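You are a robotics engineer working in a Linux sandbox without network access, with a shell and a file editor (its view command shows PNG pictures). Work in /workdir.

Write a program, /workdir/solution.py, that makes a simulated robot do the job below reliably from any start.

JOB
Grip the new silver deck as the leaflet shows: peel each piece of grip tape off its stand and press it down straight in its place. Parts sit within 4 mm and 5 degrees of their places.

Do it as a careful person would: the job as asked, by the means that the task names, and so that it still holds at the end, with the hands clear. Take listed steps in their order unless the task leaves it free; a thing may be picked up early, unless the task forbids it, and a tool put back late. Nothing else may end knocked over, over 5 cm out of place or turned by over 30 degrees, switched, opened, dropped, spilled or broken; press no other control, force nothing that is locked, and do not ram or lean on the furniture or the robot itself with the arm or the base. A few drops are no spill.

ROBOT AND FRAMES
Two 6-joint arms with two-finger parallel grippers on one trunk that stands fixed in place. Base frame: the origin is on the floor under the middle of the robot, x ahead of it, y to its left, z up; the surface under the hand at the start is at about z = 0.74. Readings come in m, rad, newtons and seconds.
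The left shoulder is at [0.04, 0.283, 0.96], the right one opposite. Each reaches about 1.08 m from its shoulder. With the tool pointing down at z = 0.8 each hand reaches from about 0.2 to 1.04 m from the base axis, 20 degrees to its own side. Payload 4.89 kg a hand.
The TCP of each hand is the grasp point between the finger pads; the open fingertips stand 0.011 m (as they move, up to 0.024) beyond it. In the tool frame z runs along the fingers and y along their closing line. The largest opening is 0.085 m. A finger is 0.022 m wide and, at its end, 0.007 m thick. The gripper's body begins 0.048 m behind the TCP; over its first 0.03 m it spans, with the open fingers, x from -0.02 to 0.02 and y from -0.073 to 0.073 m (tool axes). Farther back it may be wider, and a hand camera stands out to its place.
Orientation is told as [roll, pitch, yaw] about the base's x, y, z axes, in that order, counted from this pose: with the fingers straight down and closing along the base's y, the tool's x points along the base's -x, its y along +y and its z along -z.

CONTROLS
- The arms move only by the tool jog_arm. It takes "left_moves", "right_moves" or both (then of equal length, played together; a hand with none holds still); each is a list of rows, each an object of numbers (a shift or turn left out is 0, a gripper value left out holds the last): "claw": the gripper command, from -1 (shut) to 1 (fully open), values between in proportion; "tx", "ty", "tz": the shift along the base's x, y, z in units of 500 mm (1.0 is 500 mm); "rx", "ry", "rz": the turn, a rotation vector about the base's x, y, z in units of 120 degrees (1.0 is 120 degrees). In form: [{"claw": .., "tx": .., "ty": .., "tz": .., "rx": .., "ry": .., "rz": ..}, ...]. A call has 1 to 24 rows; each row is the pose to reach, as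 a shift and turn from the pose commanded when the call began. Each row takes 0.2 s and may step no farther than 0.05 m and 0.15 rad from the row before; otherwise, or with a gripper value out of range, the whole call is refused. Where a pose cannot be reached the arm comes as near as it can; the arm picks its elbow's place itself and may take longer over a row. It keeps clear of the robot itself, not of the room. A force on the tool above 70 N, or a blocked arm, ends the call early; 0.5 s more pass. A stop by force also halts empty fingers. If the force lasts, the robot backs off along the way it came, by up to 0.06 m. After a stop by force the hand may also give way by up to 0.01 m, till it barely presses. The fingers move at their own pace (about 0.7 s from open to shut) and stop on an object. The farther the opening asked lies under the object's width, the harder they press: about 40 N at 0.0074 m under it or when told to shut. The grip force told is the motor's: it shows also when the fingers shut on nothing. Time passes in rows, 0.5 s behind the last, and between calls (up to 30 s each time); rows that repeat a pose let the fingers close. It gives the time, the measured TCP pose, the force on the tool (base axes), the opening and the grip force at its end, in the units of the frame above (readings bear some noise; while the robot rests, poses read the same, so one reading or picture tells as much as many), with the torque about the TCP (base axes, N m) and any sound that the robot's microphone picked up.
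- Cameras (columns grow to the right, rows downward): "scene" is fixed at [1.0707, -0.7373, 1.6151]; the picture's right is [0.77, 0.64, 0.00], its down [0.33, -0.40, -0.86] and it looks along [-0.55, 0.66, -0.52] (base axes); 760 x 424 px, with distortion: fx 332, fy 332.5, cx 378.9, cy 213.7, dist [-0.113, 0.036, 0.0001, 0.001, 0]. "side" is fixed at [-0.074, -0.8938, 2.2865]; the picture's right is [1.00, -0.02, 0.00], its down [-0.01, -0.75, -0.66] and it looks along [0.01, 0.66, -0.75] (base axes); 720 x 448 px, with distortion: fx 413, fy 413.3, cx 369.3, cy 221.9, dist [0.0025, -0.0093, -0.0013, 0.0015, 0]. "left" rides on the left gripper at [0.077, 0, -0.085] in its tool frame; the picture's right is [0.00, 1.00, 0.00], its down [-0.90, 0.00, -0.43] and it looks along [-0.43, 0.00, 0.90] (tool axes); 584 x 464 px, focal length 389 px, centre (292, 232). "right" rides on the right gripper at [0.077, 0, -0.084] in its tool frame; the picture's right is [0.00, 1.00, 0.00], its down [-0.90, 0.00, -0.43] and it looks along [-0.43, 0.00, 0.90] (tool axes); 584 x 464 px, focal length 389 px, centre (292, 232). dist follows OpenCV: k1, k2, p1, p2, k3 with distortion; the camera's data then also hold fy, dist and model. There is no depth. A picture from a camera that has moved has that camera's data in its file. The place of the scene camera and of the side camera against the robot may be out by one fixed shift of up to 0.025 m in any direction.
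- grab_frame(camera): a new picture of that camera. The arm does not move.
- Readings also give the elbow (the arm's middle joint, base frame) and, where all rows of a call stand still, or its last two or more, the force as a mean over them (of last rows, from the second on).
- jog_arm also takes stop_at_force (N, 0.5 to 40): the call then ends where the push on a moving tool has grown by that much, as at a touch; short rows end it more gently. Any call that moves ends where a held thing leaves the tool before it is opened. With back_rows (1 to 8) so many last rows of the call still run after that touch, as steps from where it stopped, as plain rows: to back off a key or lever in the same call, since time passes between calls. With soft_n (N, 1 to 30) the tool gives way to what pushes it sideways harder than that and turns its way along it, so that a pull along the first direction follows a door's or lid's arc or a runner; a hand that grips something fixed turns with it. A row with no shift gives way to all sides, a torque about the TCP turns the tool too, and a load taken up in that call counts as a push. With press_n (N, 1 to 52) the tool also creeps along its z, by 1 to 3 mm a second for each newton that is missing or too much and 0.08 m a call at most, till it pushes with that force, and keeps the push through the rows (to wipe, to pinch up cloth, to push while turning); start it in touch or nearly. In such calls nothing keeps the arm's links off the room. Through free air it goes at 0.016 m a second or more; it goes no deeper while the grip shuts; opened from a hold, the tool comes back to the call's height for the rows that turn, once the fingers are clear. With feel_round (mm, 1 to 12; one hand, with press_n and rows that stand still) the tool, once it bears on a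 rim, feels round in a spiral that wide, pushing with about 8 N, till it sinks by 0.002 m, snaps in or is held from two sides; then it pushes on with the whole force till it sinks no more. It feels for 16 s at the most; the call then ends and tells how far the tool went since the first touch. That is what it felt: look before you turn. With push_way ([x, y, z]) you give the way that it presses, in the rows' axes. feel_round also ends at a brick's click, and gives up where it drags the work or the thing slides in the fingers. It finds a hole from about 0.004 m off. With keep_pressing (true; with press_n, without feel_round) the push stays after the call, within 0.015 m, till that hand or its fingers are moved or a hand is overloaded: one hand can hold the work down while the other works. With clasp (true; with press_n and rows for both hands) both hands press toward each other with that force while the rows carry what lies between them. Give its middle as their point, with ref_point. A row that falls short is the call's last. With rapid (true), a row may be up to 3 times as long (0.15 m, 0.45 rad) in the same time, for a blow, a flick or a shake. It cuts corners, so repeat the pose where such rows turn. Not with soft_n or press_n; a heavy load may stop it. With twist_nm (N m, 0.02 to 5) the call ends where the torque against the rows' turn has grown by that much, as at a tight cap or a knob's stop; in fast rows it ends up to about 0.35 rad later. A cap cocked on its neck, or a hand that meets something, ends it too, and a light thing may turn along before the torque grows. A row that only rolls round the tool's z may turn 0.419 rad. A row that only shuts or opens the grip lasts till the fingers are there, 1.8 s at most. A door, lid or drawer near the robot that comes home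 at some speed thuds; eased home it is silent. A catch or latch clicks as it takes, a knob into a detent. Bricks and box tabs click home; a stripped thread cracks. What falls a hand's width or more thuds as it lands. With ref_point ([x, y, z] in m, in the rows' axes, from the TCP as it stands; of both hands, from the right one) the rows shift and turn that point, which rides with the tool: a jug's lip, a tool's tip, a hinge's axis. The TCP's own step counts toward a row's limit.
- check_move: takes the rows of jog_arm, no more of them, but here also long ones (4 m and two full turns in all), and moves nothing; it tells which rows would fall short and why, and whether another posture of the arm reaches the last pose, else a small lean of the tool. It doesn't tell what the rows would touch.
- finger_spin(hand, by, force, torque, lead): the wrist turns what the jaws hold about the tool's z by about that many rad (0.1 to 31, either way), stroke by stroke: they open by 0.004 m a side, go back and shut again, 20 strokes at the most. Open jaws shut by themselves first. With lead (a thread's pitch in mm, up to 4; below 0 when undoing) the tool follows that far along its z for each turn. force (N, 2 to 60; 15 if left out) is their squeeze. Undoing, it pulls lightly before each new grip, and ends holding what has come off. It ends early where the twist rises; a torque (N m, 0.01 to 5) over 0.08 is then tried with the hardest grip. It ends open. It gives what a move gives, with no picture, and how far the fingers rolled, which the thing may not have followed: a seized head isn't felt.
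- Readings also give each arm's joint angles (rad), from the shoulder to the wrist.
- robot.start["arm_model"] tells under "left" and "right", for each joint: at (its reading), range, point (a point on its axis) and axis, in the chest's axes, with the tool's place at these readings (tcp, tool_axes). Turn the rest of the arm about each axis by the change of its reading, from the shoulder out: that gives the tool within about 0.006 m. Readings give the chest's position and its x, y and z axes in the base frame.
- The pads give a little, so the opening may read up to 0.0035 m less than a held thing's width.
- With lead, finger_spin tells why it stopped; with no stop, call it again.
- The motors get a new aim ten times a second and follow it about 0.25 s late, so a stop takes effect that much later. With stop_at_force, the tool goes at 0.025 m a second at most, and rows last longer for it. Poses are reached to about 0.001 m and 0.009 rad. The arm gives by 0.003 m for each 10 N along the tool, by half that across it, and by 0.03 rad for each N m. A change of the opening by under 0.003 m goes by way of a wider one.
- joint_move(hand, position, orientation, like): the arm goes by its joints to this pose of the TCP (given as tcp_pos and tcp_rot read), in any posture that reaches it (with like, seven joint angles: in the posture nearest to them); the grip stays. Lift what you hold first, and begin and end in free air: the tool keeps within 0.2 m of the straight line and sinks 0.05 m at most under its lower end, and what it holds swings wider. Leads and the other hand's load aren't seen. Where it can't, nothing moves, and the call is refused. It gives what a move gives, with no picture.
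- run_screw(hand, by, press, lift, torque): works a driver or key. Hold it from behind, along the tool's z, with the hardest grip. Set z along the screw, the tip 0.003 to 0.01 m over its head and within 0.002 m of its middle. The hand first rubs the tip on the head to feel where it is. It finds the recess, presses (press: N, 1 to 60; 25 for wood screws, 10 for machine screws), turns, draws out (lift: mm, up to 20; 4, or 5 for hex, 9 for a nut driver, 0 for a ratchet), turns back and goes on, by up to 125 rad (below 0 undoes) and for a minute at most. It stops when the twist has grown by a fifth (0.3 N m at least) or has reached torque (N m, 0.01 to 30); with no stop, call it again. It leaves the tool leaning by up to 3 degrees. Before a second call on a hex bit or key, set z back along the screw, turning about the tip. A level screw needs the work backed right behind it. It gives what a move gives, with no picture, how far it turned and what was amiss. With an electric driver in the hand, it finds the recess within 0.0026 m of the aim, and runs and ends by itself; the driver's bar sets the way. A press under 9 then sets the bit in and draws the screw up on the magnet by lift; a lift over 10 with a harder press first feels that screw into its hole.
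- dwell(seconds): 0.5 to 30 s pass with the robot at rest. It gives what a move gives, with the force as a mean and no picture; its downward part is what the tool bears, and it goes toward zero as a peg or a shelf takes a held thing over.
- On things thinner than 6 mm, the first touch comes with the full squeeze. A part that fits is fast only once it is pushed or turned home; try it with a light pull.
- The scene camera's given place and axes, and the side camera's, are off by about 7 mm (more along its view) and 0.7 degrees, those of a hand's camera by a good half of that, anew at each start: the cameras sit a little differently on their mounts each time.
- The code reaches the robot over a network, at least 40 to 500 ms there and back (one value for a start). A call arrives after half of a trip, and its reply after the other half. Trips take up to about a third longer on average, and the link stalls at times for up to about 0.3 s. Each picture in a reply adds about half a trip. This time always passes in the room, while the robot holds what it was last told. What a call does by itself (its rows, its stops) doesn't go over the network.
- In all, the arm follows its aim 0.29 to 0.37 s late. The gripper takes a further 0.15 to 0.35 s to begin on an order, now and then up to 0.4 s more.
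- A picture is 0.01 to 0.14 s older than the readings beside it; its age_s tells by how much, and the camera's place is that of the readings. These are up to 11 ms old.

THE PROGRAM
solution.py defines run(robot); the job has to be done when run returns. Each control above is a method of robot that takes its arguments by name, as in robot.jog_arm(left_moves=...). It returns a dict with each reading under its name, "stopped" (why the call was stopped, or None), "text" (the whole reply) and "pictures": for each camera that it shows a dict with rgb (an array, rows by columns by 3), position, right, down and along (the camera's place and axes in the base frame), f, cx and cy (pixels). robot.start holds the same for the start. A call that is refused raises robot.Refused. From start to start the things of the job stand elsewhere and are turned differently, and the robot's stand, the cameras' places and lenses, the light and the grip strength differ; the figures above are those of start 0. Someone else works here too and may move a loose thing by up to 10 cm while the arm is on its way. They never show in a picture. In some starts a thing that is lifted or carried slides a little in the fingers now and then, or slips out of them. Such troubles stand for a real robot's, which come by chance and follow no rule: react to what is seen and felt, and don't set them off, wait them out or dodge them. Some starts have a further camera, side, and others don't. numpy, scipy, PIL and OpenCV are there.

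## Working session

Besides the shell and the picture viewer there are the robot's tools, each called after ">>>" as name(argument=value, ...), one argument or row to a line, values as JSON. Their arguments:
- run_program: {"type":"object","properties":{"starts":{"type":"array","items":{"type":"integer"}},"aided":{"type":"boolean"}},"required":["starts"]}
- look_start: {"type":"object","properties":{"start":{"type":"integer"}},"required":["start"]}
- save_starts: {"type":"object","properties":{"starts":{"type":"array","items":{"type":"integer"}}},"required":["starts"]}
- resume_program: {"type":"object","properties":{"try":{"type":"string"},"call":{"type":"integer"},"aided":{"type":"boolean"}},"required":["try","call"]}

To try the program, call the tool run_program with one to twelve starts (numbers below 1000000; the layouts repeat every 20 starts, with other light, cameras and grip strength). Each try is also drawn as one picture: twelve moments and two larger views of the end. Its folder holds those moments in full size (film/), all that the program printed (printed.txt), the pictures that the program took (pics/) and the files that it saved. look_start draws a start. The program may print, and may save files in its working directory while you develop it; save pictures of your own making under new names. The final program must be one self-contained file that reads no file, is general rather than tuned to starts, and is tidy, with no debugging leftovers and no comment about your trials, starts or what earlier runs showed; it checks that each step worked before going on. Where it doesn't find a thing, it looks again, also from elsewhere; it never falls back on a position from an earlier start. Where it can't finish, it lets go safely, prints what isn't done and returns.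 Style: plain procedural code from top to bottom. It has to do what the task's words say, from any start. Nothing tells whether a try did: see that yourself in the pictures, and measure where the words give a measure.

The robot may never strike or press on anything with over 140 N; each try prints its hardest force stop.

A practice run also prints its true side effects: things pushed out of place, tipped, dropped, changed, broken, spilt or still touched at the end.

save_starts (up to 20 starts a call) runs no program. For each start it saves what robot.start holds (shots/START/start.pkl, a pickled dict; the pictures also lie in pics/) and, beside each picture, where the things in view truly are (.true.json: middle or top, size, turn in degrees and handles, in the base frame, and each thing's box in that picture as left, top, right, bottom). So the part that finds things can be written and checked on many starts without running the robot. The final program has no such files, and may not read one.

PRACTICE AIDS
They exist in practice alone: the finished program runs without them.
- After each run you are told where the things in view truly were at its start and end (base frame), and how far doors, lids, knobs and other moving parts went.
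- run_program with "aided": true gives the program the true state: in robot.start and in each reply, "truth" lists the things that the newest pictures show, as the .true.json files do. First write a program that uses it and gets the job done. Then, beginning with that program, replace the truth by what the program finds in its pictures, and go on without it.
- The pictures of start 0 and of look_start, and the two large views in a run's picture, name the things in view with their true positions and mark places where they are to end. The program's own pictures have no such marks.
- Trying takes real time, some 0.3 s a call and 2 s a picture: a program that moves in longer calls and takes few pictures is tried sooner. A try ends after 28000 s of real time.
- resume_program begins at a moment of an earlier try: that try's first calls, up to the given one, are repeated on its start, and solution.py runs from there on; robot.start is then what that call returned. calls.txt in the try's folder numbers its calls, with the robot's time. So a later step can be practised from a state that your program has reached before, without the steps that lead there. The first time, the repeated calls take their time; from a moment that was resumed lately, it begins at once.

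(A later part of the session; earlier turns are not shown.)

>>> run_program(
  starts=[0,1,2,3,4,5,6,7],
)

```text
start 0: the program ran to its end; ended at 174 s after 84 calls; force stops 0; side effects: none; picture: runs/019_start0/film.png
truly, at the start (base frame, m): black grip tape strip middle [0.572, 0.367, 0.812], turned -90.0 degrees; black grip tape strip middle [0.57, 0.272, 0.812], turned -90.0 degrees; blue grip tape heel piece middle [0.571, -0.112, 0.811], turned -90.0 degrees; black grip tape chevron middle [0.571, 0.173, 0.811], turned -90.0 degrees; blue grip tape chevron middle [0.571, -0.297, 0.811], turned -90.0 degrees; red grip tape chevron middle [0.571, -0.015, 0.811], turned -90.0 degrees; blue grip tape chevron middle [0.571, -0.391, 0.811], turned -90.0 degrees; black grip tape chevron middle [0.571, -0.203, 0.811], turned -90.0 degrees; blue grip tape toe piece middle [0.571, 0.079, 0.811], turned -90.0 degrees; grease pot middle [0.826, -0.555, 0.762], turned -100.0 degrees; threadlock dropper middle [0.926, -0.56, 0.779], turned 90.0 degrees; grip tape kit board middle [0.666, -0.02, 0.776], turned -90.0 degrees
truly, at the end (base frame, m): black grip tape strip middle [0.717, 0.235, 0.781], turned -94.0 degrees; black grip tape strip middle [0.781, 0.233, 0.781], turned -90.0 degrees; blue grip tape heel piece middle [0.571, -0.112, 0.811], turned -90.0 degrees; black grip tape chevron middle [0.571, 0.173, 0.811], turned -90.0 degrees; blue grip tape chevron middle [0.571, -0.297, 0.811], turned -90.0 degrees; red grip tape chevron middle [0.571, -0.015, 0.811], turned -90.0 degrees; blue grip tape chevron middle [0.571, -0.391, 0.811], turned -90.0 degrees; black grip tape chevron middle [0.571, -0.203, 0.811], turned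 -90.0 degrees; blue grip tape toe piece middle [0.571, 0.079, 0.811], turned -90.0 degrees; paste pot middle [0.826, 0.515, 0.761], turned -100.0 degrees; lube dropper middle [0.926, 0.51, 0.779], turned 90.0 degrees; teal stunt peg middle [1.016, 0.51, 0.765], turned 90.0 degrees; grip tape leaflet middle [0.952, -0.006, 0.873], turned -90.0 degrees; grip tape kit board middle [0.666, -0.02, 0.776], turned -90.0 degrees; new silver scooter deck middle [0.751, -0.041, 0.856], turned -90.0 degrees; white axle bolt pack middle [0.646, 0.65, 0.751], turned -86.0 degrees

start 1: the program ran to its end; ended at 161 s after 96 calls; force stops 0; side effects: none; picture: runs/019_start1/film.png
truly, at the start (base frame, m): black grip tape strip middle [0.672, 0.367, 0.812], turned -90.0 degrees; black grip tape strip middle [0.67, 0.272, 0.812], turned -90.0 degrees; blue grip tape heel piece middle [0.671, -0.112, 0.811], turned -90.0 degrees; black grip tape chevron middle [0.671, 0.173, 0.811], turned -90.0 degrees; blue grip tape chevron middle [0.671, -0.297, 0.811], turned -90.0 degrees; red grip tape chevron middle [0.671, -0.015, 0.811], turned -90.0 degrees; blue grip tape chevron middle [0.671, -0.391, 0.811], turned -90.0 degrees; black grip tape chevron middle [0.671, -0.203, 0.811], turned -90.0 degrees; blue grip tape toe piece middle [0.671, 0.079, 0.811], turned -90.0 degrees; grip tape kit board middle [0.766, -0.02, 0.776], turned -90.0 degrees; new silver scooter deck middle [0.851, -0.041, 0.856], turned -90.0 degrees; grease pot middle [0.926, -0.555, 0.762], turned -100.0 degrees; paste pot middle [0.926, 0.515, 0.761], turned -100.0 degrees
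truly, at the end (base frame, m): black grip tape strip middle [0.817, 0.232, 0.781], turned -90.0 degrees; black grip tape strip middle [0.881, 0.231, 0.781], turned -90.0 degrees; blue grip tape heel piece middle [0.671, -0.112, 0.811], turned -90.0 degrees; black grip tape chevron middle [0.671, 0.173, 0.811], turned -90.0 degrees; blue grip tape chevron middle [0.671, -0.297, 0.811], turned -90.0 degrees; red grip tape chevron middle [0.671, -0.015, 0.811], turned -90.0 degrees; blue grip tape chevron middle [0.671, -0.391, 0.811], turned -90.0 degrees; black grip tape chevron middle [0.671, -0.203, 0.811], turned -90.0 degrees; blue grip tape toe piece middle [0.671, 0.079, 0.811], turned -90.0 degrees; paste pot middle [0.926, 0.515, 0.761], turned -100.0 degrees; lube dropper middle [1.026, 0.51, 0.779], turned 90.0 degrees; grip tape leaflet middle [1.051, 0.01, 0.873], turned -87.0 degrees; grip tape kit board middle [0.766, -0.02, 0.776], turned -90.0 degrees; teal stunt peg middle [1.116, 0.51, 0.765], turned 90.0 degrees; new silver scooter deck middle [0.851, -0.041, 0.856], turned -90.0 degrees; teal stunt peg middle [1.176, 0.52, 0.765], turned 90.0 degrees

start 2: the program ran to its end; ended at 152 s after 88 calls; force stops 0; side effects: none; picture: runs/019_start2/film.png
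truly, at the start (base frame, m): black grip tape strip middle [0.622, 0.367, 0.812], turned -90.0 degrees; black grip tape strip middle [0.62, 0.272, 0.812], turned -90.0 degrees; blue grip tape heel piece middle [0.621, -0.112, 0.811], turned -90.0 degrees; black grip tape chevron middle [0.621, 0.172, 0.811], turned -90.0 degrees; blue grip tape chevron middle [0.621, -0.298, 0.811], turned -90.0 degrees; red grip tape chevron middle [0.621, -0.016, 0.811], turned -90.0 degrees; blue grip tape chevron middle [0.621, -0.392, 0.811], turned -90.0 degrees; black grip tape chevron middle [0.621, -0.204, 0.811], turned -90.0 degrees; blue grip tape toe piece middle [0.621, 0.079, 0.811], turned -90.0 degrees; new silver scooter deck middle [0.801, -0.041, 0.856], turned -90.0 degrees; grip tape kit board middle [0.716, -0.02, 0.776], turned -90.0 degrees; grease pot middle [0.876, -0.555, 0.762], turned -100.0 degrees
truly, at the end (base frame, m): black grip tape strip middle [0.768, 0.233, 0.78], turned -89.0 degrees; black grip tape strip middle [0.832, 0.234, 0.78], turned -90.0 degrees; blue grip tape heel piece middle [0.621, -0.112, 0.811], turned -90.0 degrees; black grip tape chevron middle [0.621, 0.172, 0.811], turned -90.0 degrees; blue grip tape chevron middle [0.621, -0.298, 0.811], turned -90.0 degrees; red grip tape chevron middle [0.621, -0.016, 0.811], turned -90.0 degrees; blue grip tape chevron middle [0.621, -0.392, 0.811], turned -90.0 degrees; black grip tape chevron middle [0.621, -0.204, 0.811], turned -90.0 degrees; blue grip tape toe piece middle [0.621, 0.078, 0.811], turned -90.0 degrees; paste pot middle [0.876, 0.515, 0.761], turned -100.0 degrees; lube dropper middle [0.976, 0.51, 0.779], turned 90.0 degrees; grip tape kit board middle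 [0.716, -0.02, 0.776], turned -90.0 degrees; new silver scooter deck middle [0.801, -0.041, 0.856], turned -90.0 degrees; teal stunt peg middle [1.066, 0.51, 0.765], turned 90.0 degrees; grip tape leaflet middle [1.0, -0.089, 0.873], turned -87.0 degrees; teal stunt peg middle [1.126, 0.52, 0.765], turned 90.0 degrees

start 3: the program ran to its end; ended at 149 s after 64 calls; force stops 0; side effects: gt tail near is still touched; gt tail far does not stay where it was left; gt tail near does not stay where it was left; picture: runs/019_start3/film.png
truly, at the start (base frame, m): black grip tape strip middle [0.722, 0.467, 0.812], turned -90.0 degrees; black grip tape strip middle [0.72, 0.372, 0.812], turned -90.0 degrees; blue grip tape heel piece middle [0.721, -0.012, 0.811], turned -90.0 degrees; black grip tape chevron middle [0.721, 0.272, 0.811], turned -90.0 degrees; blue grip tape chevron middle [0.721, -0.198, 0.811], turned -90.0 degrees; red grip tape chevron middle [0.721, 0.084, 0.811], turned -90.0 degrees; blue grip tape chevron middle [0.721, -0.292, 0.811], turned -90.0 degrees; black grip tape chevron middle [0.721, -0.104, 0.811], turned -90.0 degrees; blue grip tape toe piece middle [0.721, 0.179, 0.811], turned -90.0 degrees; grip tape kit board middle [0.816, 0.08, 0.776], turned -90.0 degrees
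truly, at the end (base frame, m): black grip tape strip middle [0.931, 0.323, 0.876], turned -157.0 degrees; black grip tape strip middle [0.932, 0.34, 0.867], turned 95.0 degrees; blue grip tape heel piece middle [0.721, -0.012, 0.811], turned -90.0 degrees; black grip tape chevron middle [0.721, 0.272, 0.811], turned -90.0 degrees; blue grip tape chevron middle [0.721, -0.198, 0.811], turned -90.0 degrees; red grip tape chevron middle [0.721, 0.084, 0.811], turned -90.0 degrees; blue grip tape chevron middle [0.721, -0.292, 0.811], turned -90.0 degrees; black grip tape chevron middle [0.721, -0.104, 0.811], turned -90.0 degrees; blue grip tape toe piece middle [0.721, 0.179, 0.811], turned -90.0 degrees; grip tape leaflet middle [1.097, 0.135, 0.873], turned -93.0 degrees; grip tape kit board middle [0.816, 0.08, 0.776], turned -90.0 degrees; new silver scooter deck middle [0.901, 0.059, 0.856], turned -90.0 degrees; paste pot middle [0.976, 0.615, 0.761], turned -100.0 degrees; lube dropper middle [1.076, 0.61, 0.779], turned 90.0 degrees; teal stunt peg middle [1.166, 0.61, 0.765], turned 90.0 degrees

start 4: the program ran to its end; ended at 151 s after 84 calls; force stops 0; side effects: none; picture: runs/019_start4/film.png
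truly, at the start (base frame, m): black grip tape strip middle [0.622, 0.317, 0.812], turned -90.0 degrees; black grip tape strip middle [0.62, 0.222, 0.812], turned -90.0 degrees; blue grip tape heel piece middle [0.621, -0.162, 0.811], turned -90.0 degrees; black grip tape chevron middle [0.621, 0.123, 0.811], turned -90.0 degrees; blue grip tape chevron middle [0.621, -0.347, 0.811], turned -90.0 degrees; red grip tape chevron middle [0.621, -0.065, 0.811], turned -90.0 degrees; blue grip tape chevron middle [0.621, -0.441, 0.811], turned -90.0 degrees; black grip tape chevron middle [0.621, -0.253, 0.811], turned -90.0 degrees; blue grip tape toe piece middle [0.621, 0.029, 0.811], turned -90.0 degrees; grip tape kit board middle [0.716, -0.07, 0.776], turned -90.0 degrees
truly, at the end (base frame, m): black grip tape strip middle [0.768, 0.182, 0.781], turned -89.0 degrees; black grip tape strip middle [0.832, 0.181, 0.781], turned -90.0 degrees; blue grip tape heel piece middle [0.621, -0.162, 0.811], turned -90.0 degrees; black grip tape chevron middle [0.621, 0.123, 0.811], turned -90.0 degrees; blue grip tape chevron middle [0.621, -0.347, 0.811], turned -90.0 degrees; red grip tape chevron middle [0.621, -0.065, 0.811], turned -90.0 degrees; blue grip tape chevron middle [0.621, -0.441, 0.811], turned -90.0 degrees; black grip tape chevron middle [0.621, -0.253, 0.811], turned -90.0 degrees; blue grip tape toe piece middle [0.621, 0.029, 0.811], turned -90.0 degrees; paste pot middle [0.876, 0.465, 0.761], turned -100.0 degrees; lube dropper middle [0.976, 0.46, 0.779], turned 90.0 degrees; grip tape leaflet middle [0.999, -0.034, 0.873], turned -92.0 degrees; teal stunt peg middle [1.066, 0.46, 0.765], turned 90.0 degrees; grip tape kit board middle [0.716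, -0.07, 0.776], turned -90.0 degrees; new silver scooter deck middle [0.801, -0.091, 0.856], turned -90.0 degrees; white axle bolt pack middle [0.696, 0.6, 0.751], turned -86.0 degrees

start 5: the program ran to its end; ended at 155 s after 96 calls; force stops 0; side effects: none; picture: runs/019_start5/film.png
truly, at the start (base frame, m): black grip tape strip middle [0.622, 0.417, 0.812], turned -90.0 degrees; black grip tape strip middle [0.62, 0.322, 0.812], turned -90.0 degrees; blue grip tape heel piece middle [0.621, -0.062, 0.811], turned -90.0 degrees; black grip tape chevron middle [0.621, 0.222, 0.811], turned -90.0 degrees; blue grip tape chevron middle [0.621, -0.248, 0.811], turned -90.0 degrees; red grip tape chevron middle [0.621, 0.034, 0.811], turned -90.0 degrees; blue grip tape chevron middle [0.621, -0.342, 0.811], turned -90.0 degrees; black grip tape chevron middle [0.621, -0.154, 0.811], turned -90.0 degrees; blue grip tape toe piece middle [0.621, 0.129, 0.811], turned -90.0 degrees; new silver scooter deck middle [0.801, 0.009, 0.856], turned -90.0 degrees
truly, at the end (base frame, m): black grip tape strip middle [0.769, 0.284, 0.78], turned -90.0 degrees; black grip tape strip middle [0.831, 0.28, 0.782], turned -90.0 degrees; blue grip tape heel piece middle [0.621, -0.062, 0.811], turned -90.0 degrees; black grip tape chevron middle [0.621, 0.222, 0.811], turned -90.0 degrees; blue grip tape chevron middle [0.621, -0.248, 0.811], turned -90.0 degrees; red grip tape chevron middle [0.621, 0.034, 0.811], turned -90.0 degrees; blue grip tape chevron middle [0.621, -0.342, 0.811], turned -90.0 degrees; black grip tape chevron middle [0.621, -0.154, 0.811], turned -90.0 degrees; blue grip tape toe piece middle [0.621, 0.129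, 0.811], turned -90.0 degrees; paste pot middle [0.876, 0.565, 0.761], turned -100.0 degrees; lube dropper middle [0.976, 0.56, 0.779], turned 90.0 degrees; grip tape kit board middle [0.716, 0.03, 0.776], turned -90.0 degrees; teal stunt peg middle [1.066, 0.56, 0.765], turned 90.0 degrees; new silver scooter deck middle [0.801, 0.009, 0.856], turned -90.0 degrees; grip tape leaflet middle [1.003, -0.021, 0.873], turned -86.0 degrees; black bar end middle [0.721, 0.307, 0.475], turned -90.0 degrees

start 6: the program ran to its end; ended at 143 s after 88 calls; force stops 0; side effects: none; picture: runs/019_start6/film.png
truly, at the start (base frame, m): black grip tape strip middle [0.672, 0.467, 0.812], turned -90.0 degrees; black grip tape strip middle [0.67, 0.372, 0.812], turned -90.0 degrees; blue grip tape heel piece middle [0.671, -0.012, 0.811], turned -90.0 degrees; black grip tape chevron middle [0.671, 0.272, 0.811], turned -90.0 degrees; blue grip tape chevron middle [0.671, -0.198, 0.811], turned -90.0 degrees; red grip tape chevron middle [0.671, 0.084, 0.811], turned -90.0 degrees; blue grip tape chevron middle [0.671, -0.292, 0.811], turned -90.0 degrees; black grip tape chevron middle [0.671, -0.104, 0.811], turned -90.0 degrees; blue grip tape toe piece middle [0.671, 0.179, 0.811], turned -90.0 degrees; grip tape kit board middle [0.766, 0.08, 0.776], turned -90.0 degrees; new silver scooter deck middle [0.851, 0.059, 0.856], turned -90.0 degrees
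truly, at the end (base frame, m): black grip tape strip middle [0.819, 0.333, 0.78], turned -90.0 degrees; black grip tape strip middle [0.883, 0.333, 0.781], turned -90.0 degrees; blue grip tape heel piece middle [0.671, -0.012, 0.811], turned -90.0 degrees; black grip tape chevron middle [0.671, 0.272, 0.811], turned -90.0 degrees; blue grip tape chevron middle [0.671, -0.198, 0.811], turned -90.0 degrees; red grip tape chevron middle [0.671, 0.084, 0.811], turned -90.0 degrees; blue grip tape chevron middle [0.671, -0.292, 0.811], turned -90.0 degrees; black grip tape chevron middle [0.671, -0.104, 0.811], turned -90.0 degrees; blue grip tape toe piece middle [0.671, 0.179, 0.811], turned -90.0 degrees; paste pot middle [0.926, 0.615, 0.761], turned -100.0 degrees; lube dropper middle [1.026, 0.61, 0.779], turned 90.0 degrees; grip tape leaflet middle [1.053, 0.09, 0.873], turned -92.0 degrees; grip tape kit board middle [0.766, 0.08, 0.776], turned -90.0 degrees; new silver scooter deck middle [0.851, 0.059, 0.856], turned -90.0 degrees; teal stunt peg middle [1.116, 0.61, 0.765], turned 90.0 degrees; black bar end middle [0.771, 0.357, 0.475], turned -90.0 degrees

start 7: the program ran to its end; ended at 163 s after 88 calls; force stops 0; side effects: none; picture: runs/019_start7/film.png
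truly, at the start (base frame, m): black grip tape strip middle [0.622, 0.367, 0.812], turned -90.0 degrees; black grip tape strip middle [0.62, 0.272, 0.812], turned -90.0 degrees; blue grip tape heel piece middle [0.621, -0.112, 0.811], turned -90.0 degrees; black grip tape chevron middle [0.621, 0.173, 0.811], turned -90.0 degrees; blue grip tape chevron middle [0.621, -0.297, 0.811], turned -90.0 degrees; red grip tape chevron middle [0.621, -0.015, 0.811], turned -90.0 degrees; blue grip tape chevron middle [0.621, -0.391, 0.811], turned -90.0 degrees; black grip tape chevron middle [0.621, -0.203, 0.811], turned -90.0 degrees; blue grip tape toe piece middle [0.621, 0.079, 0.811], turned -90.0 degrees; grip tape kit board middle [0.716, -0.02, 0.776], turned -90.0 degrees
truly, at the end (base frame, m): black grip tape strip middle [0.768, 0.233, 0.78], turned -90.0 degrees; black grip tape strip middle [0.832, 0.233, 0.78], turned -91.0 degrees; blue grip tape heel piece middle [0.621, -0.112, 0.811], turned -90.0 degrees; black grip tape chevron middle [0.621, 0.173, 0.811], turned -90.0 degrees; blue grip tape chevron middle [0.621, -0.297, 0.811], turned -90.0 degrees; red grip tape chevron middle [0.621, -0.015, 0.811], turned -90.0 degrees; blue grip tape chevron middle [0.621, -0.391, 0.811], turned -90.0 degrees; black grip tape chevron middle [0.621, -0.203, 0.811], turned -90.0 degrees; blue grip tape toe piece middle [0.621, 0.079, 0.811], turned -90.0 degrees; paste pot middle [0.876, 0.515, 0.761], turned -100.0 degrees; lube dropper middle [0.976, 0.51, 0.779], turned 90.0 degrees; grip tape leaflet middle [0.996, -0.001, 0.873], turned -89.0 degrees; teal stunt peg middle [1.066, 0.51, 0.765], turned 90.0 degrees; grip tape kit board middle [0.716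, -0.02, 0.776], turned -90.0 degrees; new silver scooter deck middle [0.801, -0.041, 0.856], turned -90.0 degrees; white axle bolt pack middle [0.696, 0.65, 0.751], turned -86.0 degrees
```

```bash
cd /workdir; for s in 0 1 2 3 4 5 6 7; do echo "=== $s"; grep -v -E "SHARES|shut|peeled|pick" runs/019_start$s/log.txt | cut -c1-110; done
```

```text
=== 0
variant 0
  hover [-0.15  0.02  0.03] 0.86 0.0007
h30 [ 0.43 -1.08  0.07] 0.0007 [-1.0, 0.1, 0.5] [-0.11 -0.42 -0.05]
h20 [ 1.09  0.47 -4.71] 0.0007 [-1.5, -0.5, -0.7] [-0.14 -0.05  0.07]
h12 [-2.04  0.68 -0.81] 0.0007 [0.6, 0.4, -0.4] [-0.39 -0.16 -0.38]
open8 [-2.11  1.98 -5.08] 0.0079 [-0.6, 0.8, -0.4] [ 0.15  0.11 -0.31]
back4 [-1.82  1.92 -5.09] 0.0079 [0.1, 0.2, -0.2] [-0.15 -0.03 -0.08]
back8 [-1.7   1.85 -5.26] 0.0079 [0.5, 0.8, -1.0] [ 0.55 -0.33 -0.28]
back12 [-2.01  1.98 -5.1 ] 0.0079 [-0.3, 0.5, -0.4] [ 0.05  0.17 -0.38]
back16 [-1.7   1.92 -5.06] 0.0079 [-1.2, -0.5, -0.3] [-0.45 -0.03 -0.18]
back20 [-2.14  2.41 -4.82] 0.0079 [-0.2, -0.5, 1.3] [ 0.05  0.57 -0.38]
back24 [-2.02  2.18 -5.  ] 0.0079 [-0.7, 1.1, -0.3] [ 0.25 -0.63 -0.18]
up [-2.02  2.23 -3.95] 0.0079 [0.2, -0.6, 0.7] [ 0.05 -0.61  0.11]
  hover [-0.26  0.81  0.05] 0.86 0.0008
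h30 [-1.1  -0.31  0.01] 0.0008 [-0.5, -0.3, -0.1] [0.03 0.02 0.38]
h20 [ 3.4  -1.06 -5.8 ] 0.0008 [2.2, -0.5, -0.2] [-0.13 -0.08 -0.01]
h12 [ 0.61 -0.92 -0.38] 0.0008 [0.2, -0.3, -0.7] [-0.05 -0.27  0.54]
open8 [-0.2  -0.77  0.41] 0.0079 [0.1, -0.8, -0.8] [-0.15 -0.07 -0.16]
back4 [ 5.06 -0.84 -9.54] 0.0079 [0.4, 0.1, 0.2] [ 0.25  0.13 -0.26]
back8 [ 4.62 -1.04 -8.19] 0.0079 [0.0, -0.7, -1.0] [-0.25 -0.07 -0.26]
back12 [ 1.12 -0.5  -1.93] 0.0079 [0.2, -0.4, 0.1] [ 0.35 -0.17 -0.06]
back16 [ 0.55 -0.64 -0.77] 0.0079 [-0.9, -0.6, 0.2] [-0.25 -0.47  0.14]
back20 [ 0.47 -0.65 -0.91] 0.0079 [0.0, 0.0, 0.4] [ 0.35 -0.17  0.14]
back24 [ 0.82 -0.87 -1.02] 0.0079 [0.1, 0.2, 0.2] [-0.05  0.03  0.14]
up [-0.82 -0.62  1.5 ] 0.0079 [0.2, 0.1, 0.1] [-0.35 -0.27 -0.36]
=== 1
variant 1
  hover [0.93 0.52 0.08] 0.71 0.0007
h30 [ 0.77 -1.65 -0.29] 0.0007 [0.4, 0.0, 0.3] [ 0.39 -0.14  0.87]
h20 [ 1.11 -1.89 -2.09] 0.0007 [-0.2, 0.2, 0.4] [-0.59 -0.93  0.76]
h12 [ 0.07 -1.51 -2.28] 0.0007 [-0.6, -0.4, 0.2] [-0.07 -0.84 -0.44]
open6 [-0.4  -1.4  -1.25] 0.0066 [0.4, 0.6, 0.5] [-0.1  -1.26 -0.64]
open12 [-0.63 -1.11 -1.23] 0.0116 [-0.2, 1.4, -0.3] [-0.09 -0.65 -0.67]
open18 [-0.28 -1.94 -0.79] 0.0175 [-0.3, 0.3, 0.4] [ 0.91 -1.23 -0.41]
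open24 [-0.42 -1.44 -1.04] 0.0235 [-0.7, -0.3, -0.4] [-0.08 -0.61 -0.14]
back5 [-0.34 -1.92 -0.95] 0.0235 [-0.2, 0.2, -0.3] [ 0.12 -1.   -0.17]
back10 [-0.53 -1.64 -0.98] 0.0235 [-0.4, -1.3, 0.3] [-0.08 -0.9   0.03]
back15 [-0.61 -1.5  -0.88] 0.0235 [0.4, -0.5, 0.1] [-0.38 -0.9  -0.07]
back20 [-0.26 -1.93 -1.13] 0.0235 [-0.9, 0.3, -0.6] [ 0.42 -0.5  -1.27]
up [-0.71 -1.27 -0.09] 0.0235 [-0.6, -0.6, 0.7] [-0.18 -1.   -1.67]
  hover [0.97 0.82 0.06] 0.71 0.0008
h30 [-0.02 -0.86 -0.08] 0.0008 [-0.5, -0.4, 0.1] [-0.37 -0.26  1.04]
h20 [ 0.11 -0.58 -1.15] 0.0008 [0.4, 0.2, 0.2] [-0.49 -0.62 -0.74]
h12 [-0.89 -2.24  0.38] 0.0008 [0.9, 0.7, 0.6] [ 0.6  -0.82 -1.06]
open6 [-1.04 -2.1   0.42] 0.0061 [0.3, 0.1, -0.6] [ 0.6  -0.82 -1.16]
open12 [-1.31 -1.81  0.38] 0.0121 [-0.8, 0.3, -0.8] [ 0.   -0.81 -1.19]
open18 [-0.92 -1.93  0.42] 0.0184 [0.1, -0.2, -0.7] [ 0.11 -0.49 -0.63]
open24 [-1.09 -2.13  0.44] 0.0244 [0.0, 0.1, 0.5] [ 0.11 -0.57 -0.56]
back5 [-1.13 -2.    0.33] 0.0244 [-0.4, -1.2, 0.3] [ 0.52 -0.16 -1.69]
back10 [-0.84 -2.45  0.34] 0.0244 [-0.6, -0.3, 0.3] [ 0.32  0.54 -0.49]
back15 [-1.05 -2.01  0.37] 0.0244 [0.1, -0.2, -0.1] [ 0.22 -0.26 -0.49]
back20 [-1.11 -2.03  0.37] 0.0244 [0.8, -0.8, -0.3] [-0.78 -0.46 -0.49]
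up [-0.23 -2.22 -0.1 ] 0.0244 [0.1, -0.2, -0.1] [-0.78  0.44  1.91]
=== 2
variant 2
  hover [-0.42  0.3   0.1 ] 0.76 0.0006
h30 [ 1.81 -0.92 -0.25] 0.0006 [0.1, -0.5, 0.4] [ 0.19 -0.59 -0.7 ]
h20 [ 8.08 -1.41 -9.05] 0.0006 [-1.2, 0.1, 0.2] [ 0.85 -0.84  0.19]
h12 [ 2.5   0.15 -2.3 ] 0.0006 [2.2, 1.8, 0.1] [ 1.08 -0.27 -0.22]
65 [ 0.25 -0.91 -1.81] 0.001 [0.5, 1.1, 2.0] [ 0.35 -0.73 -0.19]
80 [-1.5  -0.42  0.7 ] 0.001 [-0.1, 0.0, 2.6] [ 0.06 -0.16  0.73]
open4 [-1.38 -0.29  0.75] 0.001 [-0.4, 2.3, 1.4] [-0.05  0.12 -0.11]
open8 [-1.67 -0.46  0.82] 0.0081 [0.5, -0.2, 0.5] [-0.13 -0.55 -0.87]
open16 [-1.74 -0.4   0.77] 0.0161 [-0.3, -0.4, -0.2] [-0.13 -0.55 -0.77]
open24 [-1.72 -0.4   0.7 ] 0.0244 [0.3, 0.4, 0.1] [-0.13 -0.55 -0.87]
open32 [-1.77 -0.46  0.91] 0.0324 [0.2, 0.2, -0.6] [-0.13 -0.55 -0.77]
open44 [-1.89 -0.48  1.05] 0.044 [0.6, 0.0, 0.3] [-0.13 -0.55 -0.77]
up [-1.4  -0.11  0.59] 0.044 [-0.6, -0.1, 0.1] [-0.23 -0.35  0.13]
  hover [-0.77  0.68  0.09] 0.75 0.0008
h30 [ 0.31 -0.27  0.49] 0.0008 [1.1, -0.8, 0.2] [ 0.9  -0.96  0.07]
h20 [-0.01 -0.39 -1.91] 0.0008 [1.0, -0.9, -0.2] [-0.49 -0.07 -0.55]
h12 [-1.42  0.13 -0.1 ] 0.0008 [0.7, 0.7, 1.0] [-0.17  0.46 -0.01]
65 [-1.44  0.3   0.48] 0.0008 [-0.7, -0.1, -0.6] [0.06 0.58 0.39]
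80 [-1.44  0.56  0.52] 0.0008 [-1.7, 3.7, 0.1] [-0.09  0.31  1.25]
open4 [-1.11  0.26  0.31] 0.0008 [-0.7, 1.2, 0.3] [-0.18  0.32  0.75]
open8 [-1.4   0.53  0.44] 0.0081 [-0.3, -0.6, -0.2] [-0.32 -0.78  0.73]
open16 [-1.44  0.57  0.43] 0.0159 [-0.4, 0.6, -0.8] [-0.32 -0.68  0.83]
open24 [-1.57  0.6   0.53] 0.0243 [-0.4, 0.3, 0.9] [-0.32 -0.68  0.83]
open32 [-1.57  0.54  0.57] 0.0319 [-0.5, -0.8, 0.7] [-0.32 -0.68  0.83]
open44 [-1.56  0.53  0.44] 0.044 [0.4, -0.3, 0.9] [-0.32 -0.68  0.83]
up [-0.93  0.51  0.33] 0.044 [-0.6, 0.3, -0.8] [ 0.22 -0.08 -0.45]
=== 3
variant 3
  hover [ 1.14 -0.27  0.01] 0.79 0.0009
hang [16.61 10.83 -1.73] 0.0009 [0.2, 0.1, 0.4] [-0.31  0.69 -0.35]
open4 [16.66 12.66 -1.72] 0.0009 [0.1, -0.5, 0.7] [-0.51  0.36 -0.45]
open8 None 0.0079 [-0.4, 0.6, -0.1] [-0.51  0.36 -0.45]
open20 None 0.0196 [-0.8, -0.5, -0.9] [-0.51  0.36 -0.45]
open40 None 0.0399 [-0.3, 0.1, 0.0] [-0.51  0.36 -0.45]
up None 0.0399 [0.5, -0.5, 0.6] [0.39 0.26 0.35]
  hover [1.16 0.01 0.07] 0.94 0.0019
hang None 0.0019 [1.0, -0.6, -1.3] [ 0.78 -0.04  0.25]
open4 None 0.0039 [-0.2, 0.0, 0.4] [ 0.68 -0.14  0.45]
open8 None 0.0084 [0.1, 0.5, 1.0] [ 0.68 -0.14  0.45]
open20 None 0.0205 [0.4, 0.2, -0.6] [ 0.68 -0.14  0.45]
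open40 None 0.0405 [0.5, -0.5, 0.5] [ 0.68 -0.14  0.45]
up None 0.0405 [-0.4, -0.1, 0.4] [0.08 0.96 0.95]
=== 4
variant 0
  hover [0.78 0.57 0.05] 0.82 0.0009
h30 [ 0.57 -2.33 -0.17] 0.0009 [0.3, -0.1, 0.3] [ 0.67 -0.4  -0.26]
h20 [ 1.84 -2.55 -4.  ] 0.0009 [0.1, 0.1, -0.4] [ 0.6  -0.27 -0.  ]
h12 [-0.38 -2.15 -0.91] 0.0009 [0.3, 0.4, -0.5] [ 0.59 -0.44  0.11]
open8 [-0.38 -2.17 -0.58] 0.008 [0.5, -0.6, 0.8] [ 0.59 -0.34  0.31]
back4 [ 0.99 -2.48 -1.77] 0.008 [0.9, -0.5, -0.4] [-0.31 -0.94  0.21]
back8 [ 0.32 -1.8  -1.08] 0.008 [-0.9, -0.3, -0.1] [-0.51 -0.74  0.21]
back12 [ 0.79 -2.01 -1.2 ] 0.008 [0.1, -0.4, -0.3] [ 0.49 -1.14  0.01]
back16 [ 0.78 -2.4  -1.39] 0.008 [-0.2, -0.5, -0.2] [ 0.49 -0.84 -0.69]
back20 [ 0.53 -2.3  -1.32] 0.008 [0.2, 0.4, 0.5] [-0.01 -0.94  0.21]
back24 [ 0.87 -2.45 -1.32] 0.008 [-0.1, 0.1, 0.3] [-0.11 -0.44 -0.79]
up [-0.47 -1.77  0.6 ] 0.008 [-0.6, -0.6, 0.5] [ 0.85 -0.85 -1.2 ]
  hover [0.97 0.98 0.09] 0.67 0.0006
h30 [ 3.59 -2.34 -1.02] 0.0006 [0.1, 0.5, 0.0] [ 0.73 -0.68 -0.47]
h20 [-0.25 -3.06 -1.87] 0.0006 [0.0, -0.2, 0.0] [-0.61 -0.93 -0.6 ]
h12 [-0.32 -2.83  0.08] 0.0006 [-0.1, 0.3, 0.0] [ 0.89 -1.4  -0.04]
open8 [-0.56 -2.92  0.01] 0.0081 [-0.4, 0.4, 0.1] [ 0.81 -1.59  0.06]
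back4 [-0.34 -3.07 -0.16] 0.0081 [0.0, -0.1, -0.3] [ 0.01 -1.19 -0.04]
back8 [-0.73 -2.94 -0.07] 0.0081 [-0.1, -0.4, 0.5] [ 0.01 -0.19 -0.04]
back12 [-0.71 -2.93  0.19] 0.0081 [0.1, -0.2, 0.8] [-0.09 -0.59 -0.04]
back16 [-0.3  -3.08 -0.23] 0.0081 [0.3, -0.5, 0.1] [ 0.98 -0.52 -0.44]
back20 [-0.64 -2.11  0.03] 0.0081 [0.5, 0.6, 0.4] [ 1.08 -0.32 -0.54]
back24 [-0.16 -3.21 -0.05] 0.0081 [0.4, -0.4, 0.7] [ 0.81 -0.39 -0.64]
up [-0.08 -2.39 -0.77] 0.0081 [0.2, 0.5, -0.3] [-0.19 -1.99  1.56]
=== 5
variant 1
  hover [-0.34 -0.01  0.24] 0.66 0.0009
h30 [ 2.5  -0.54 -0.95] 0.0009 [-1.1, 0.5, -0.4] [ 0.35 -0.71 -0.07]
h20 [-0.25 -0.5  -1.12] 0.0009 [-0.5, 0.2, -0.6] [-0.74 -0.13  0.25]
h12 [-0.68 -0.53  0.24] 0.0009 [-1.1, -0.9, 0.1] [-0.23  0.11 -0.35]
open6 [-0.66  1.04  0.46] 0.0052 [0.7, 0.1, -0.1] [-0.1  -0.07 -0.35]
open12 [-0.41  1.12  0.08] 0.0117 [0.3, -0.7, -0.4] [ 0.16  0.18 -0.52]
open18 [-0.57  1.13  0.17] 0.0185 [-0.2, 0.1, -0.7] [ 0.05 -0.31 -0.35]
open24 [-1.    1.59  0.25] 0.0233 [-0.5, -0.2, -0.1] [-0.45 -0.09  0.62]
back5 [-0.69  0.87  0.13] 0.0233 [-0.8, -1.3, 0.2] [ 0.24 -0.08 -1.02]
back10 [-0.7   1.04  0.21] 0.0233 [-0.1, 0.1, 1.0] [ 0.54  0.32 -1.02]
back15 [-0.65  1.04  0.21] 0.0233 [-0.5, -0.4, -0.2] [ 0.64 -0.08 -0.62]
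back20 [-0.41  1.1   0.31] 0.0233 [1.5, -0.1, -0.1] [ 0.54 -0.18 -0.52]
up [-0.38  0.13  0.06] 0.0233 [0.7, 0.3, -0.9] [ 0.84 -0.08 -0.92]
  hover [0.15 0.01 0.09] 0.7 0.0007
h30 [ 0.57 -0.26  0.61] 0.0007 [0.2, 0.0, -0.4] [ 0.51 -0.12 -0.63]
h20 [ 2.03 -0.52 -4.31] 0.0007 [-0.6, 0.3, 0.0] [ 0.01 -0.37  0.61]
h12 [-0.41 -0.35 -0.6 ] 0.0007 [-0.1, 0.3, 0.5] [ 0.08 -0.26  0.72]
open6 [-0.13 -2.4  -2.19] 0.005 [-0.8, 1.0, 0.3] [ 0.22 -0.39  0.41]
open12 [-1.96 -2.35  0.74] 0.0124 [-0.2, -0.3, -0.1] [-0.28  0.03 -0.22]
open18 [-1.73 -2.25  0.53] 0.0184 [-0.6, -0.6, 0.5] [ 0.31  0.44 -0.96]
open24 [-1.76 -2.46  0.62] 0.0243 [-0.7, 0.0, 0.5] [-0.39  0.36 -0.59]
back5 [-1.97 -2.28  0.5 ] 0.0243 [-0.4, 0.0, 0.0] [ 0.04  0.28 -0.51]
back10 [-1.65 -2.52  0.57] 0.0243 [0.1, 0.0, -0.2] [ 0.54  0.88 -0.41]
back15 [-1.41 -2.45  0.44] 0.0243 [0.4, -0.7, 0.7] [-0.3   0.67 -0.43]
back20 [-1.75 -2.15  0.25] 0.0243 [-0.5, 0.0, 0.6] [ 0.    0.77 -0.43]
up [-0.15 -3.35 -1.55] 0.0243 [0.2, 0.3, 0.5] [-1.2  -0.59 -1.75]
=== 6
variant 2
  hover [-0.25 -0.11  0.06] 0.76 0.0008
h30 [ 0.97 -1.21 -0.35] 0.0008 [0.4, 0.1, -0.3] [-0.66 -0.29 -0.31]
h20 [ 1.12 -1.03 -1.66] 0.0008 [-0.4, -0.6, 0.3] [-0.1  -0.06  0.17]
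h12 [ 1.51 -1.36 -1.55] 0.0008 [-0.4, 0.4, -0.1] [-0.17 -0.32  0.35]
65 [-0.18 -1.02 -1.38] 0.0008 [0.8, 0.3, 0.8] [ 0.03  0.1  -0.37]
80 [ 0.03 -0.89 -1.18] 0.0008 [0.7, -1.2, 0.1] [-0.18 -0.31  0.03]
open4 [ 0.02 -0.93 -0.94] 0.0008 [-0.1, -0.1, -0.9] [-0.18 -0.31 -0.07]
open8 [ 0.07 -0.93 -1.01] 0.0081 [0.0, -0.7, -0.2] [-0.18 -0.31 -0.07]
open16 [ 0.06 -0.93 -0.99] 0.0162 [0.3, 0.9, -0.1] [-0.18 -0.31  0.03]
open24 [-0.04 -0.94 -0.81] 0.0239 [0.3, -0.4, 0.3] [-0.18 -0.31  0.03]
open32 [-0.99 -0.71  0.54] 0.0318 [0.3, -0.7, 0.3] [-0.18 -0.31 -0.07]
open44 [-1.13 -0.72  0.77] 0.0437 [-0.5, 0.7, -0.6] [-0.18 -0.31 -0.07]
up [-0.68 -0.96  0.28] 0.0437 [0.0, 0.5, 0.7] [-0.08 -0.27 -0.28]
  hover [-0.7   0.39 -0.06] 0.71 0.001
h30 [ 1.55 -1.21  1.51] 0.001 [0.6, -0.6, -0.4] [-0.3   0.25  0.31]
h20 [ 1.73 -1.13 -1.79] 0.001 [-0.3, 0.6, -0.8] [ 0.22 -0.33 -0.24]
h12 [ 2.04 -1.65 -1.61] 0.001 [0.6, -0.1, -0.2] [ 0.33 -0.62  0.08]
65 [-0.48 -1.45  0.27] 0.001 [-1.6, 0.9, 0.3] [-0.26 -0.04 -0.41]
80 [ 0.57 -1.4  -0.62] 0.001 [-0.4, -2.1, 0.1] [ 0.09 -0.07  0.42]
open4 [ 0.36 -1.42 -0.49] 0.001 [-0.2, 0.0, -0.3] [ 0.15 -0.03  0.39]
open8 [ 0.57 -1.45 -0.66] 0.0079 [0.7, -0.3, -0.6] [ 0.05 -0.03  0.39]
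open16 [ 0.49 -1.48 -0.65] 0.0159 [0.4, -0.1, 0.0] [ 0.15 -0.03  0.39]
open24 [ 0.4  -1.49 -0.6 ] 0.0235 [-0.4, 0.1, 0.2] [0.15 0.07 0.49]
open32 [ 0.09 -1.53 -1.36] 0.032 [0.2, -0.7, -0.1] [ 0.15 -0.03  0.39]
open44 [ 0.03 -1.51 -1.36] 0.0441 [0.0, -0.3, 0.2] [ 0.15 -0.03  0.39]
up [ 0.32 -0.99 -0.01] 0.0441 [1.0, 0.3, 0.7] [-0.31 -0.26 -0.28]
=== 7
variant 4
  hover [-0.06  0.27  0.13] 0.84 0.0006
h30 [ 1.99 -0.69 -0.86] 0.0006 [0.4, -0.2, -0.9] [ 0.26  0.29 -0.07]
h20 [ 0.69 -0.73 -3.31] 0.0006 [-0.7, -0.6, -1.0] [-0.8  -0.07 -0.04]
h12 [ 0.86 -0.71 -4.01] 0.0006 [-1.0, -0.3, 0.5] [-0.61  0.7  -0.15]
open5 [-1.49 -0.44 -0.14] 0.0047 [0.4, -0.1, 0.7] [-0.61  0.2  -0.05]
out3 [-1.02 -0.92 -0.37] 0.0047 [0.4, -0.1, -0.1] [-0.14 -0.19 -0.13]
out6 [-0.87 -0.97 -0.56] 0.0047 [-0.2, 1.0, 0.5] [ 0.02 -0.57  0.39]
out9 [-1.38 -0.61 -0.31] 0.0047 [-0.2, 0.6, -1.2] [-0.51  0.15 -0.89]
out12 [-1.22 -0.59 -0.19] 0.0047 [0.1, -0.2, 0.8] [0.09 0.69 0.43]
out15 [-1.5  -0.63  0.15] 0.0047 [-0.7, -0.4, 0.0] [0.45 0.31 0.25]
out18 [-1.36 -0.74  0.23] 0.0047 [-0.4, -0.2, -1.3] [-0.12 -0.2  -0.33]
back [-1.71 -0.51  0.29] 0.0047 [-0.3, -0.1, 0.2] [-1.42 -0.    0.17]
up [-1.64 -0.31  0.1 ] 0.0047 [1.1, 0.3, -0.5] [-0.02  0.4  -0.93]
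  hover [ 0.02  1.15 -0.  ] 0.96 0.0009
h30 [ 3.23 -0.16 -0.62] 0.0009 [0.2, -0.2, 0.2] [-0.38 -0.11  0.1 ]
h20 [ 0.15  0.63 -2.79] 0.0009 [-0.3, -0.4, 0.3] [-1.04  0.5   0.86]
h12 [-0.47 -0.94  0.11] 0.0009 [-1.2, -0.5, 0.0] [-0.15  0.31  0.24]
open5 [-0.23 -1.06 -0.09] 0.005 [0.6, 0.4, -0.9] [-0.11  0.36  0.17]
out3 [-0.53 -0.32 -0.32] 0.005 [-0.3, -0.1, 0.3] [-0.05  0.17 -0.11]
out6 [-0.03 -0.96 -0.13] 0.005 [-0.5, 0.0, 0.9] [ 0.02 -0.01 -0.09]
out9 [-0.6  -0.53 -0.16] 0.005 [0.0, 1.0, -0.1] [ 0.18  0.51 -0.17]
out12 [-0.24 -0.51 -0.24] 0.005 [-0.4, 0.2, -0.1] [-0.55  0.52 -0.36]
out15 [-0.42 -0.89 -0.39] 0.005 [0.5, 0.2, -0.4] [-0.32  0.03  0.45]
out18 [-0.45 -0.72 -0.39] 0.005 [-0.1, -0.3, 0.4] [-0.33 -0.35  0.38]
back [-0.49 -0.73 -0.43] 0.005 [0.1, -0.3, -0.5] [ 0.17 -0.35  0.38]
up [-0.54 -0.51 -0.64] 0.005 [0.3, -0.5, 0.4] [-1.46  0.65  0.07]
```

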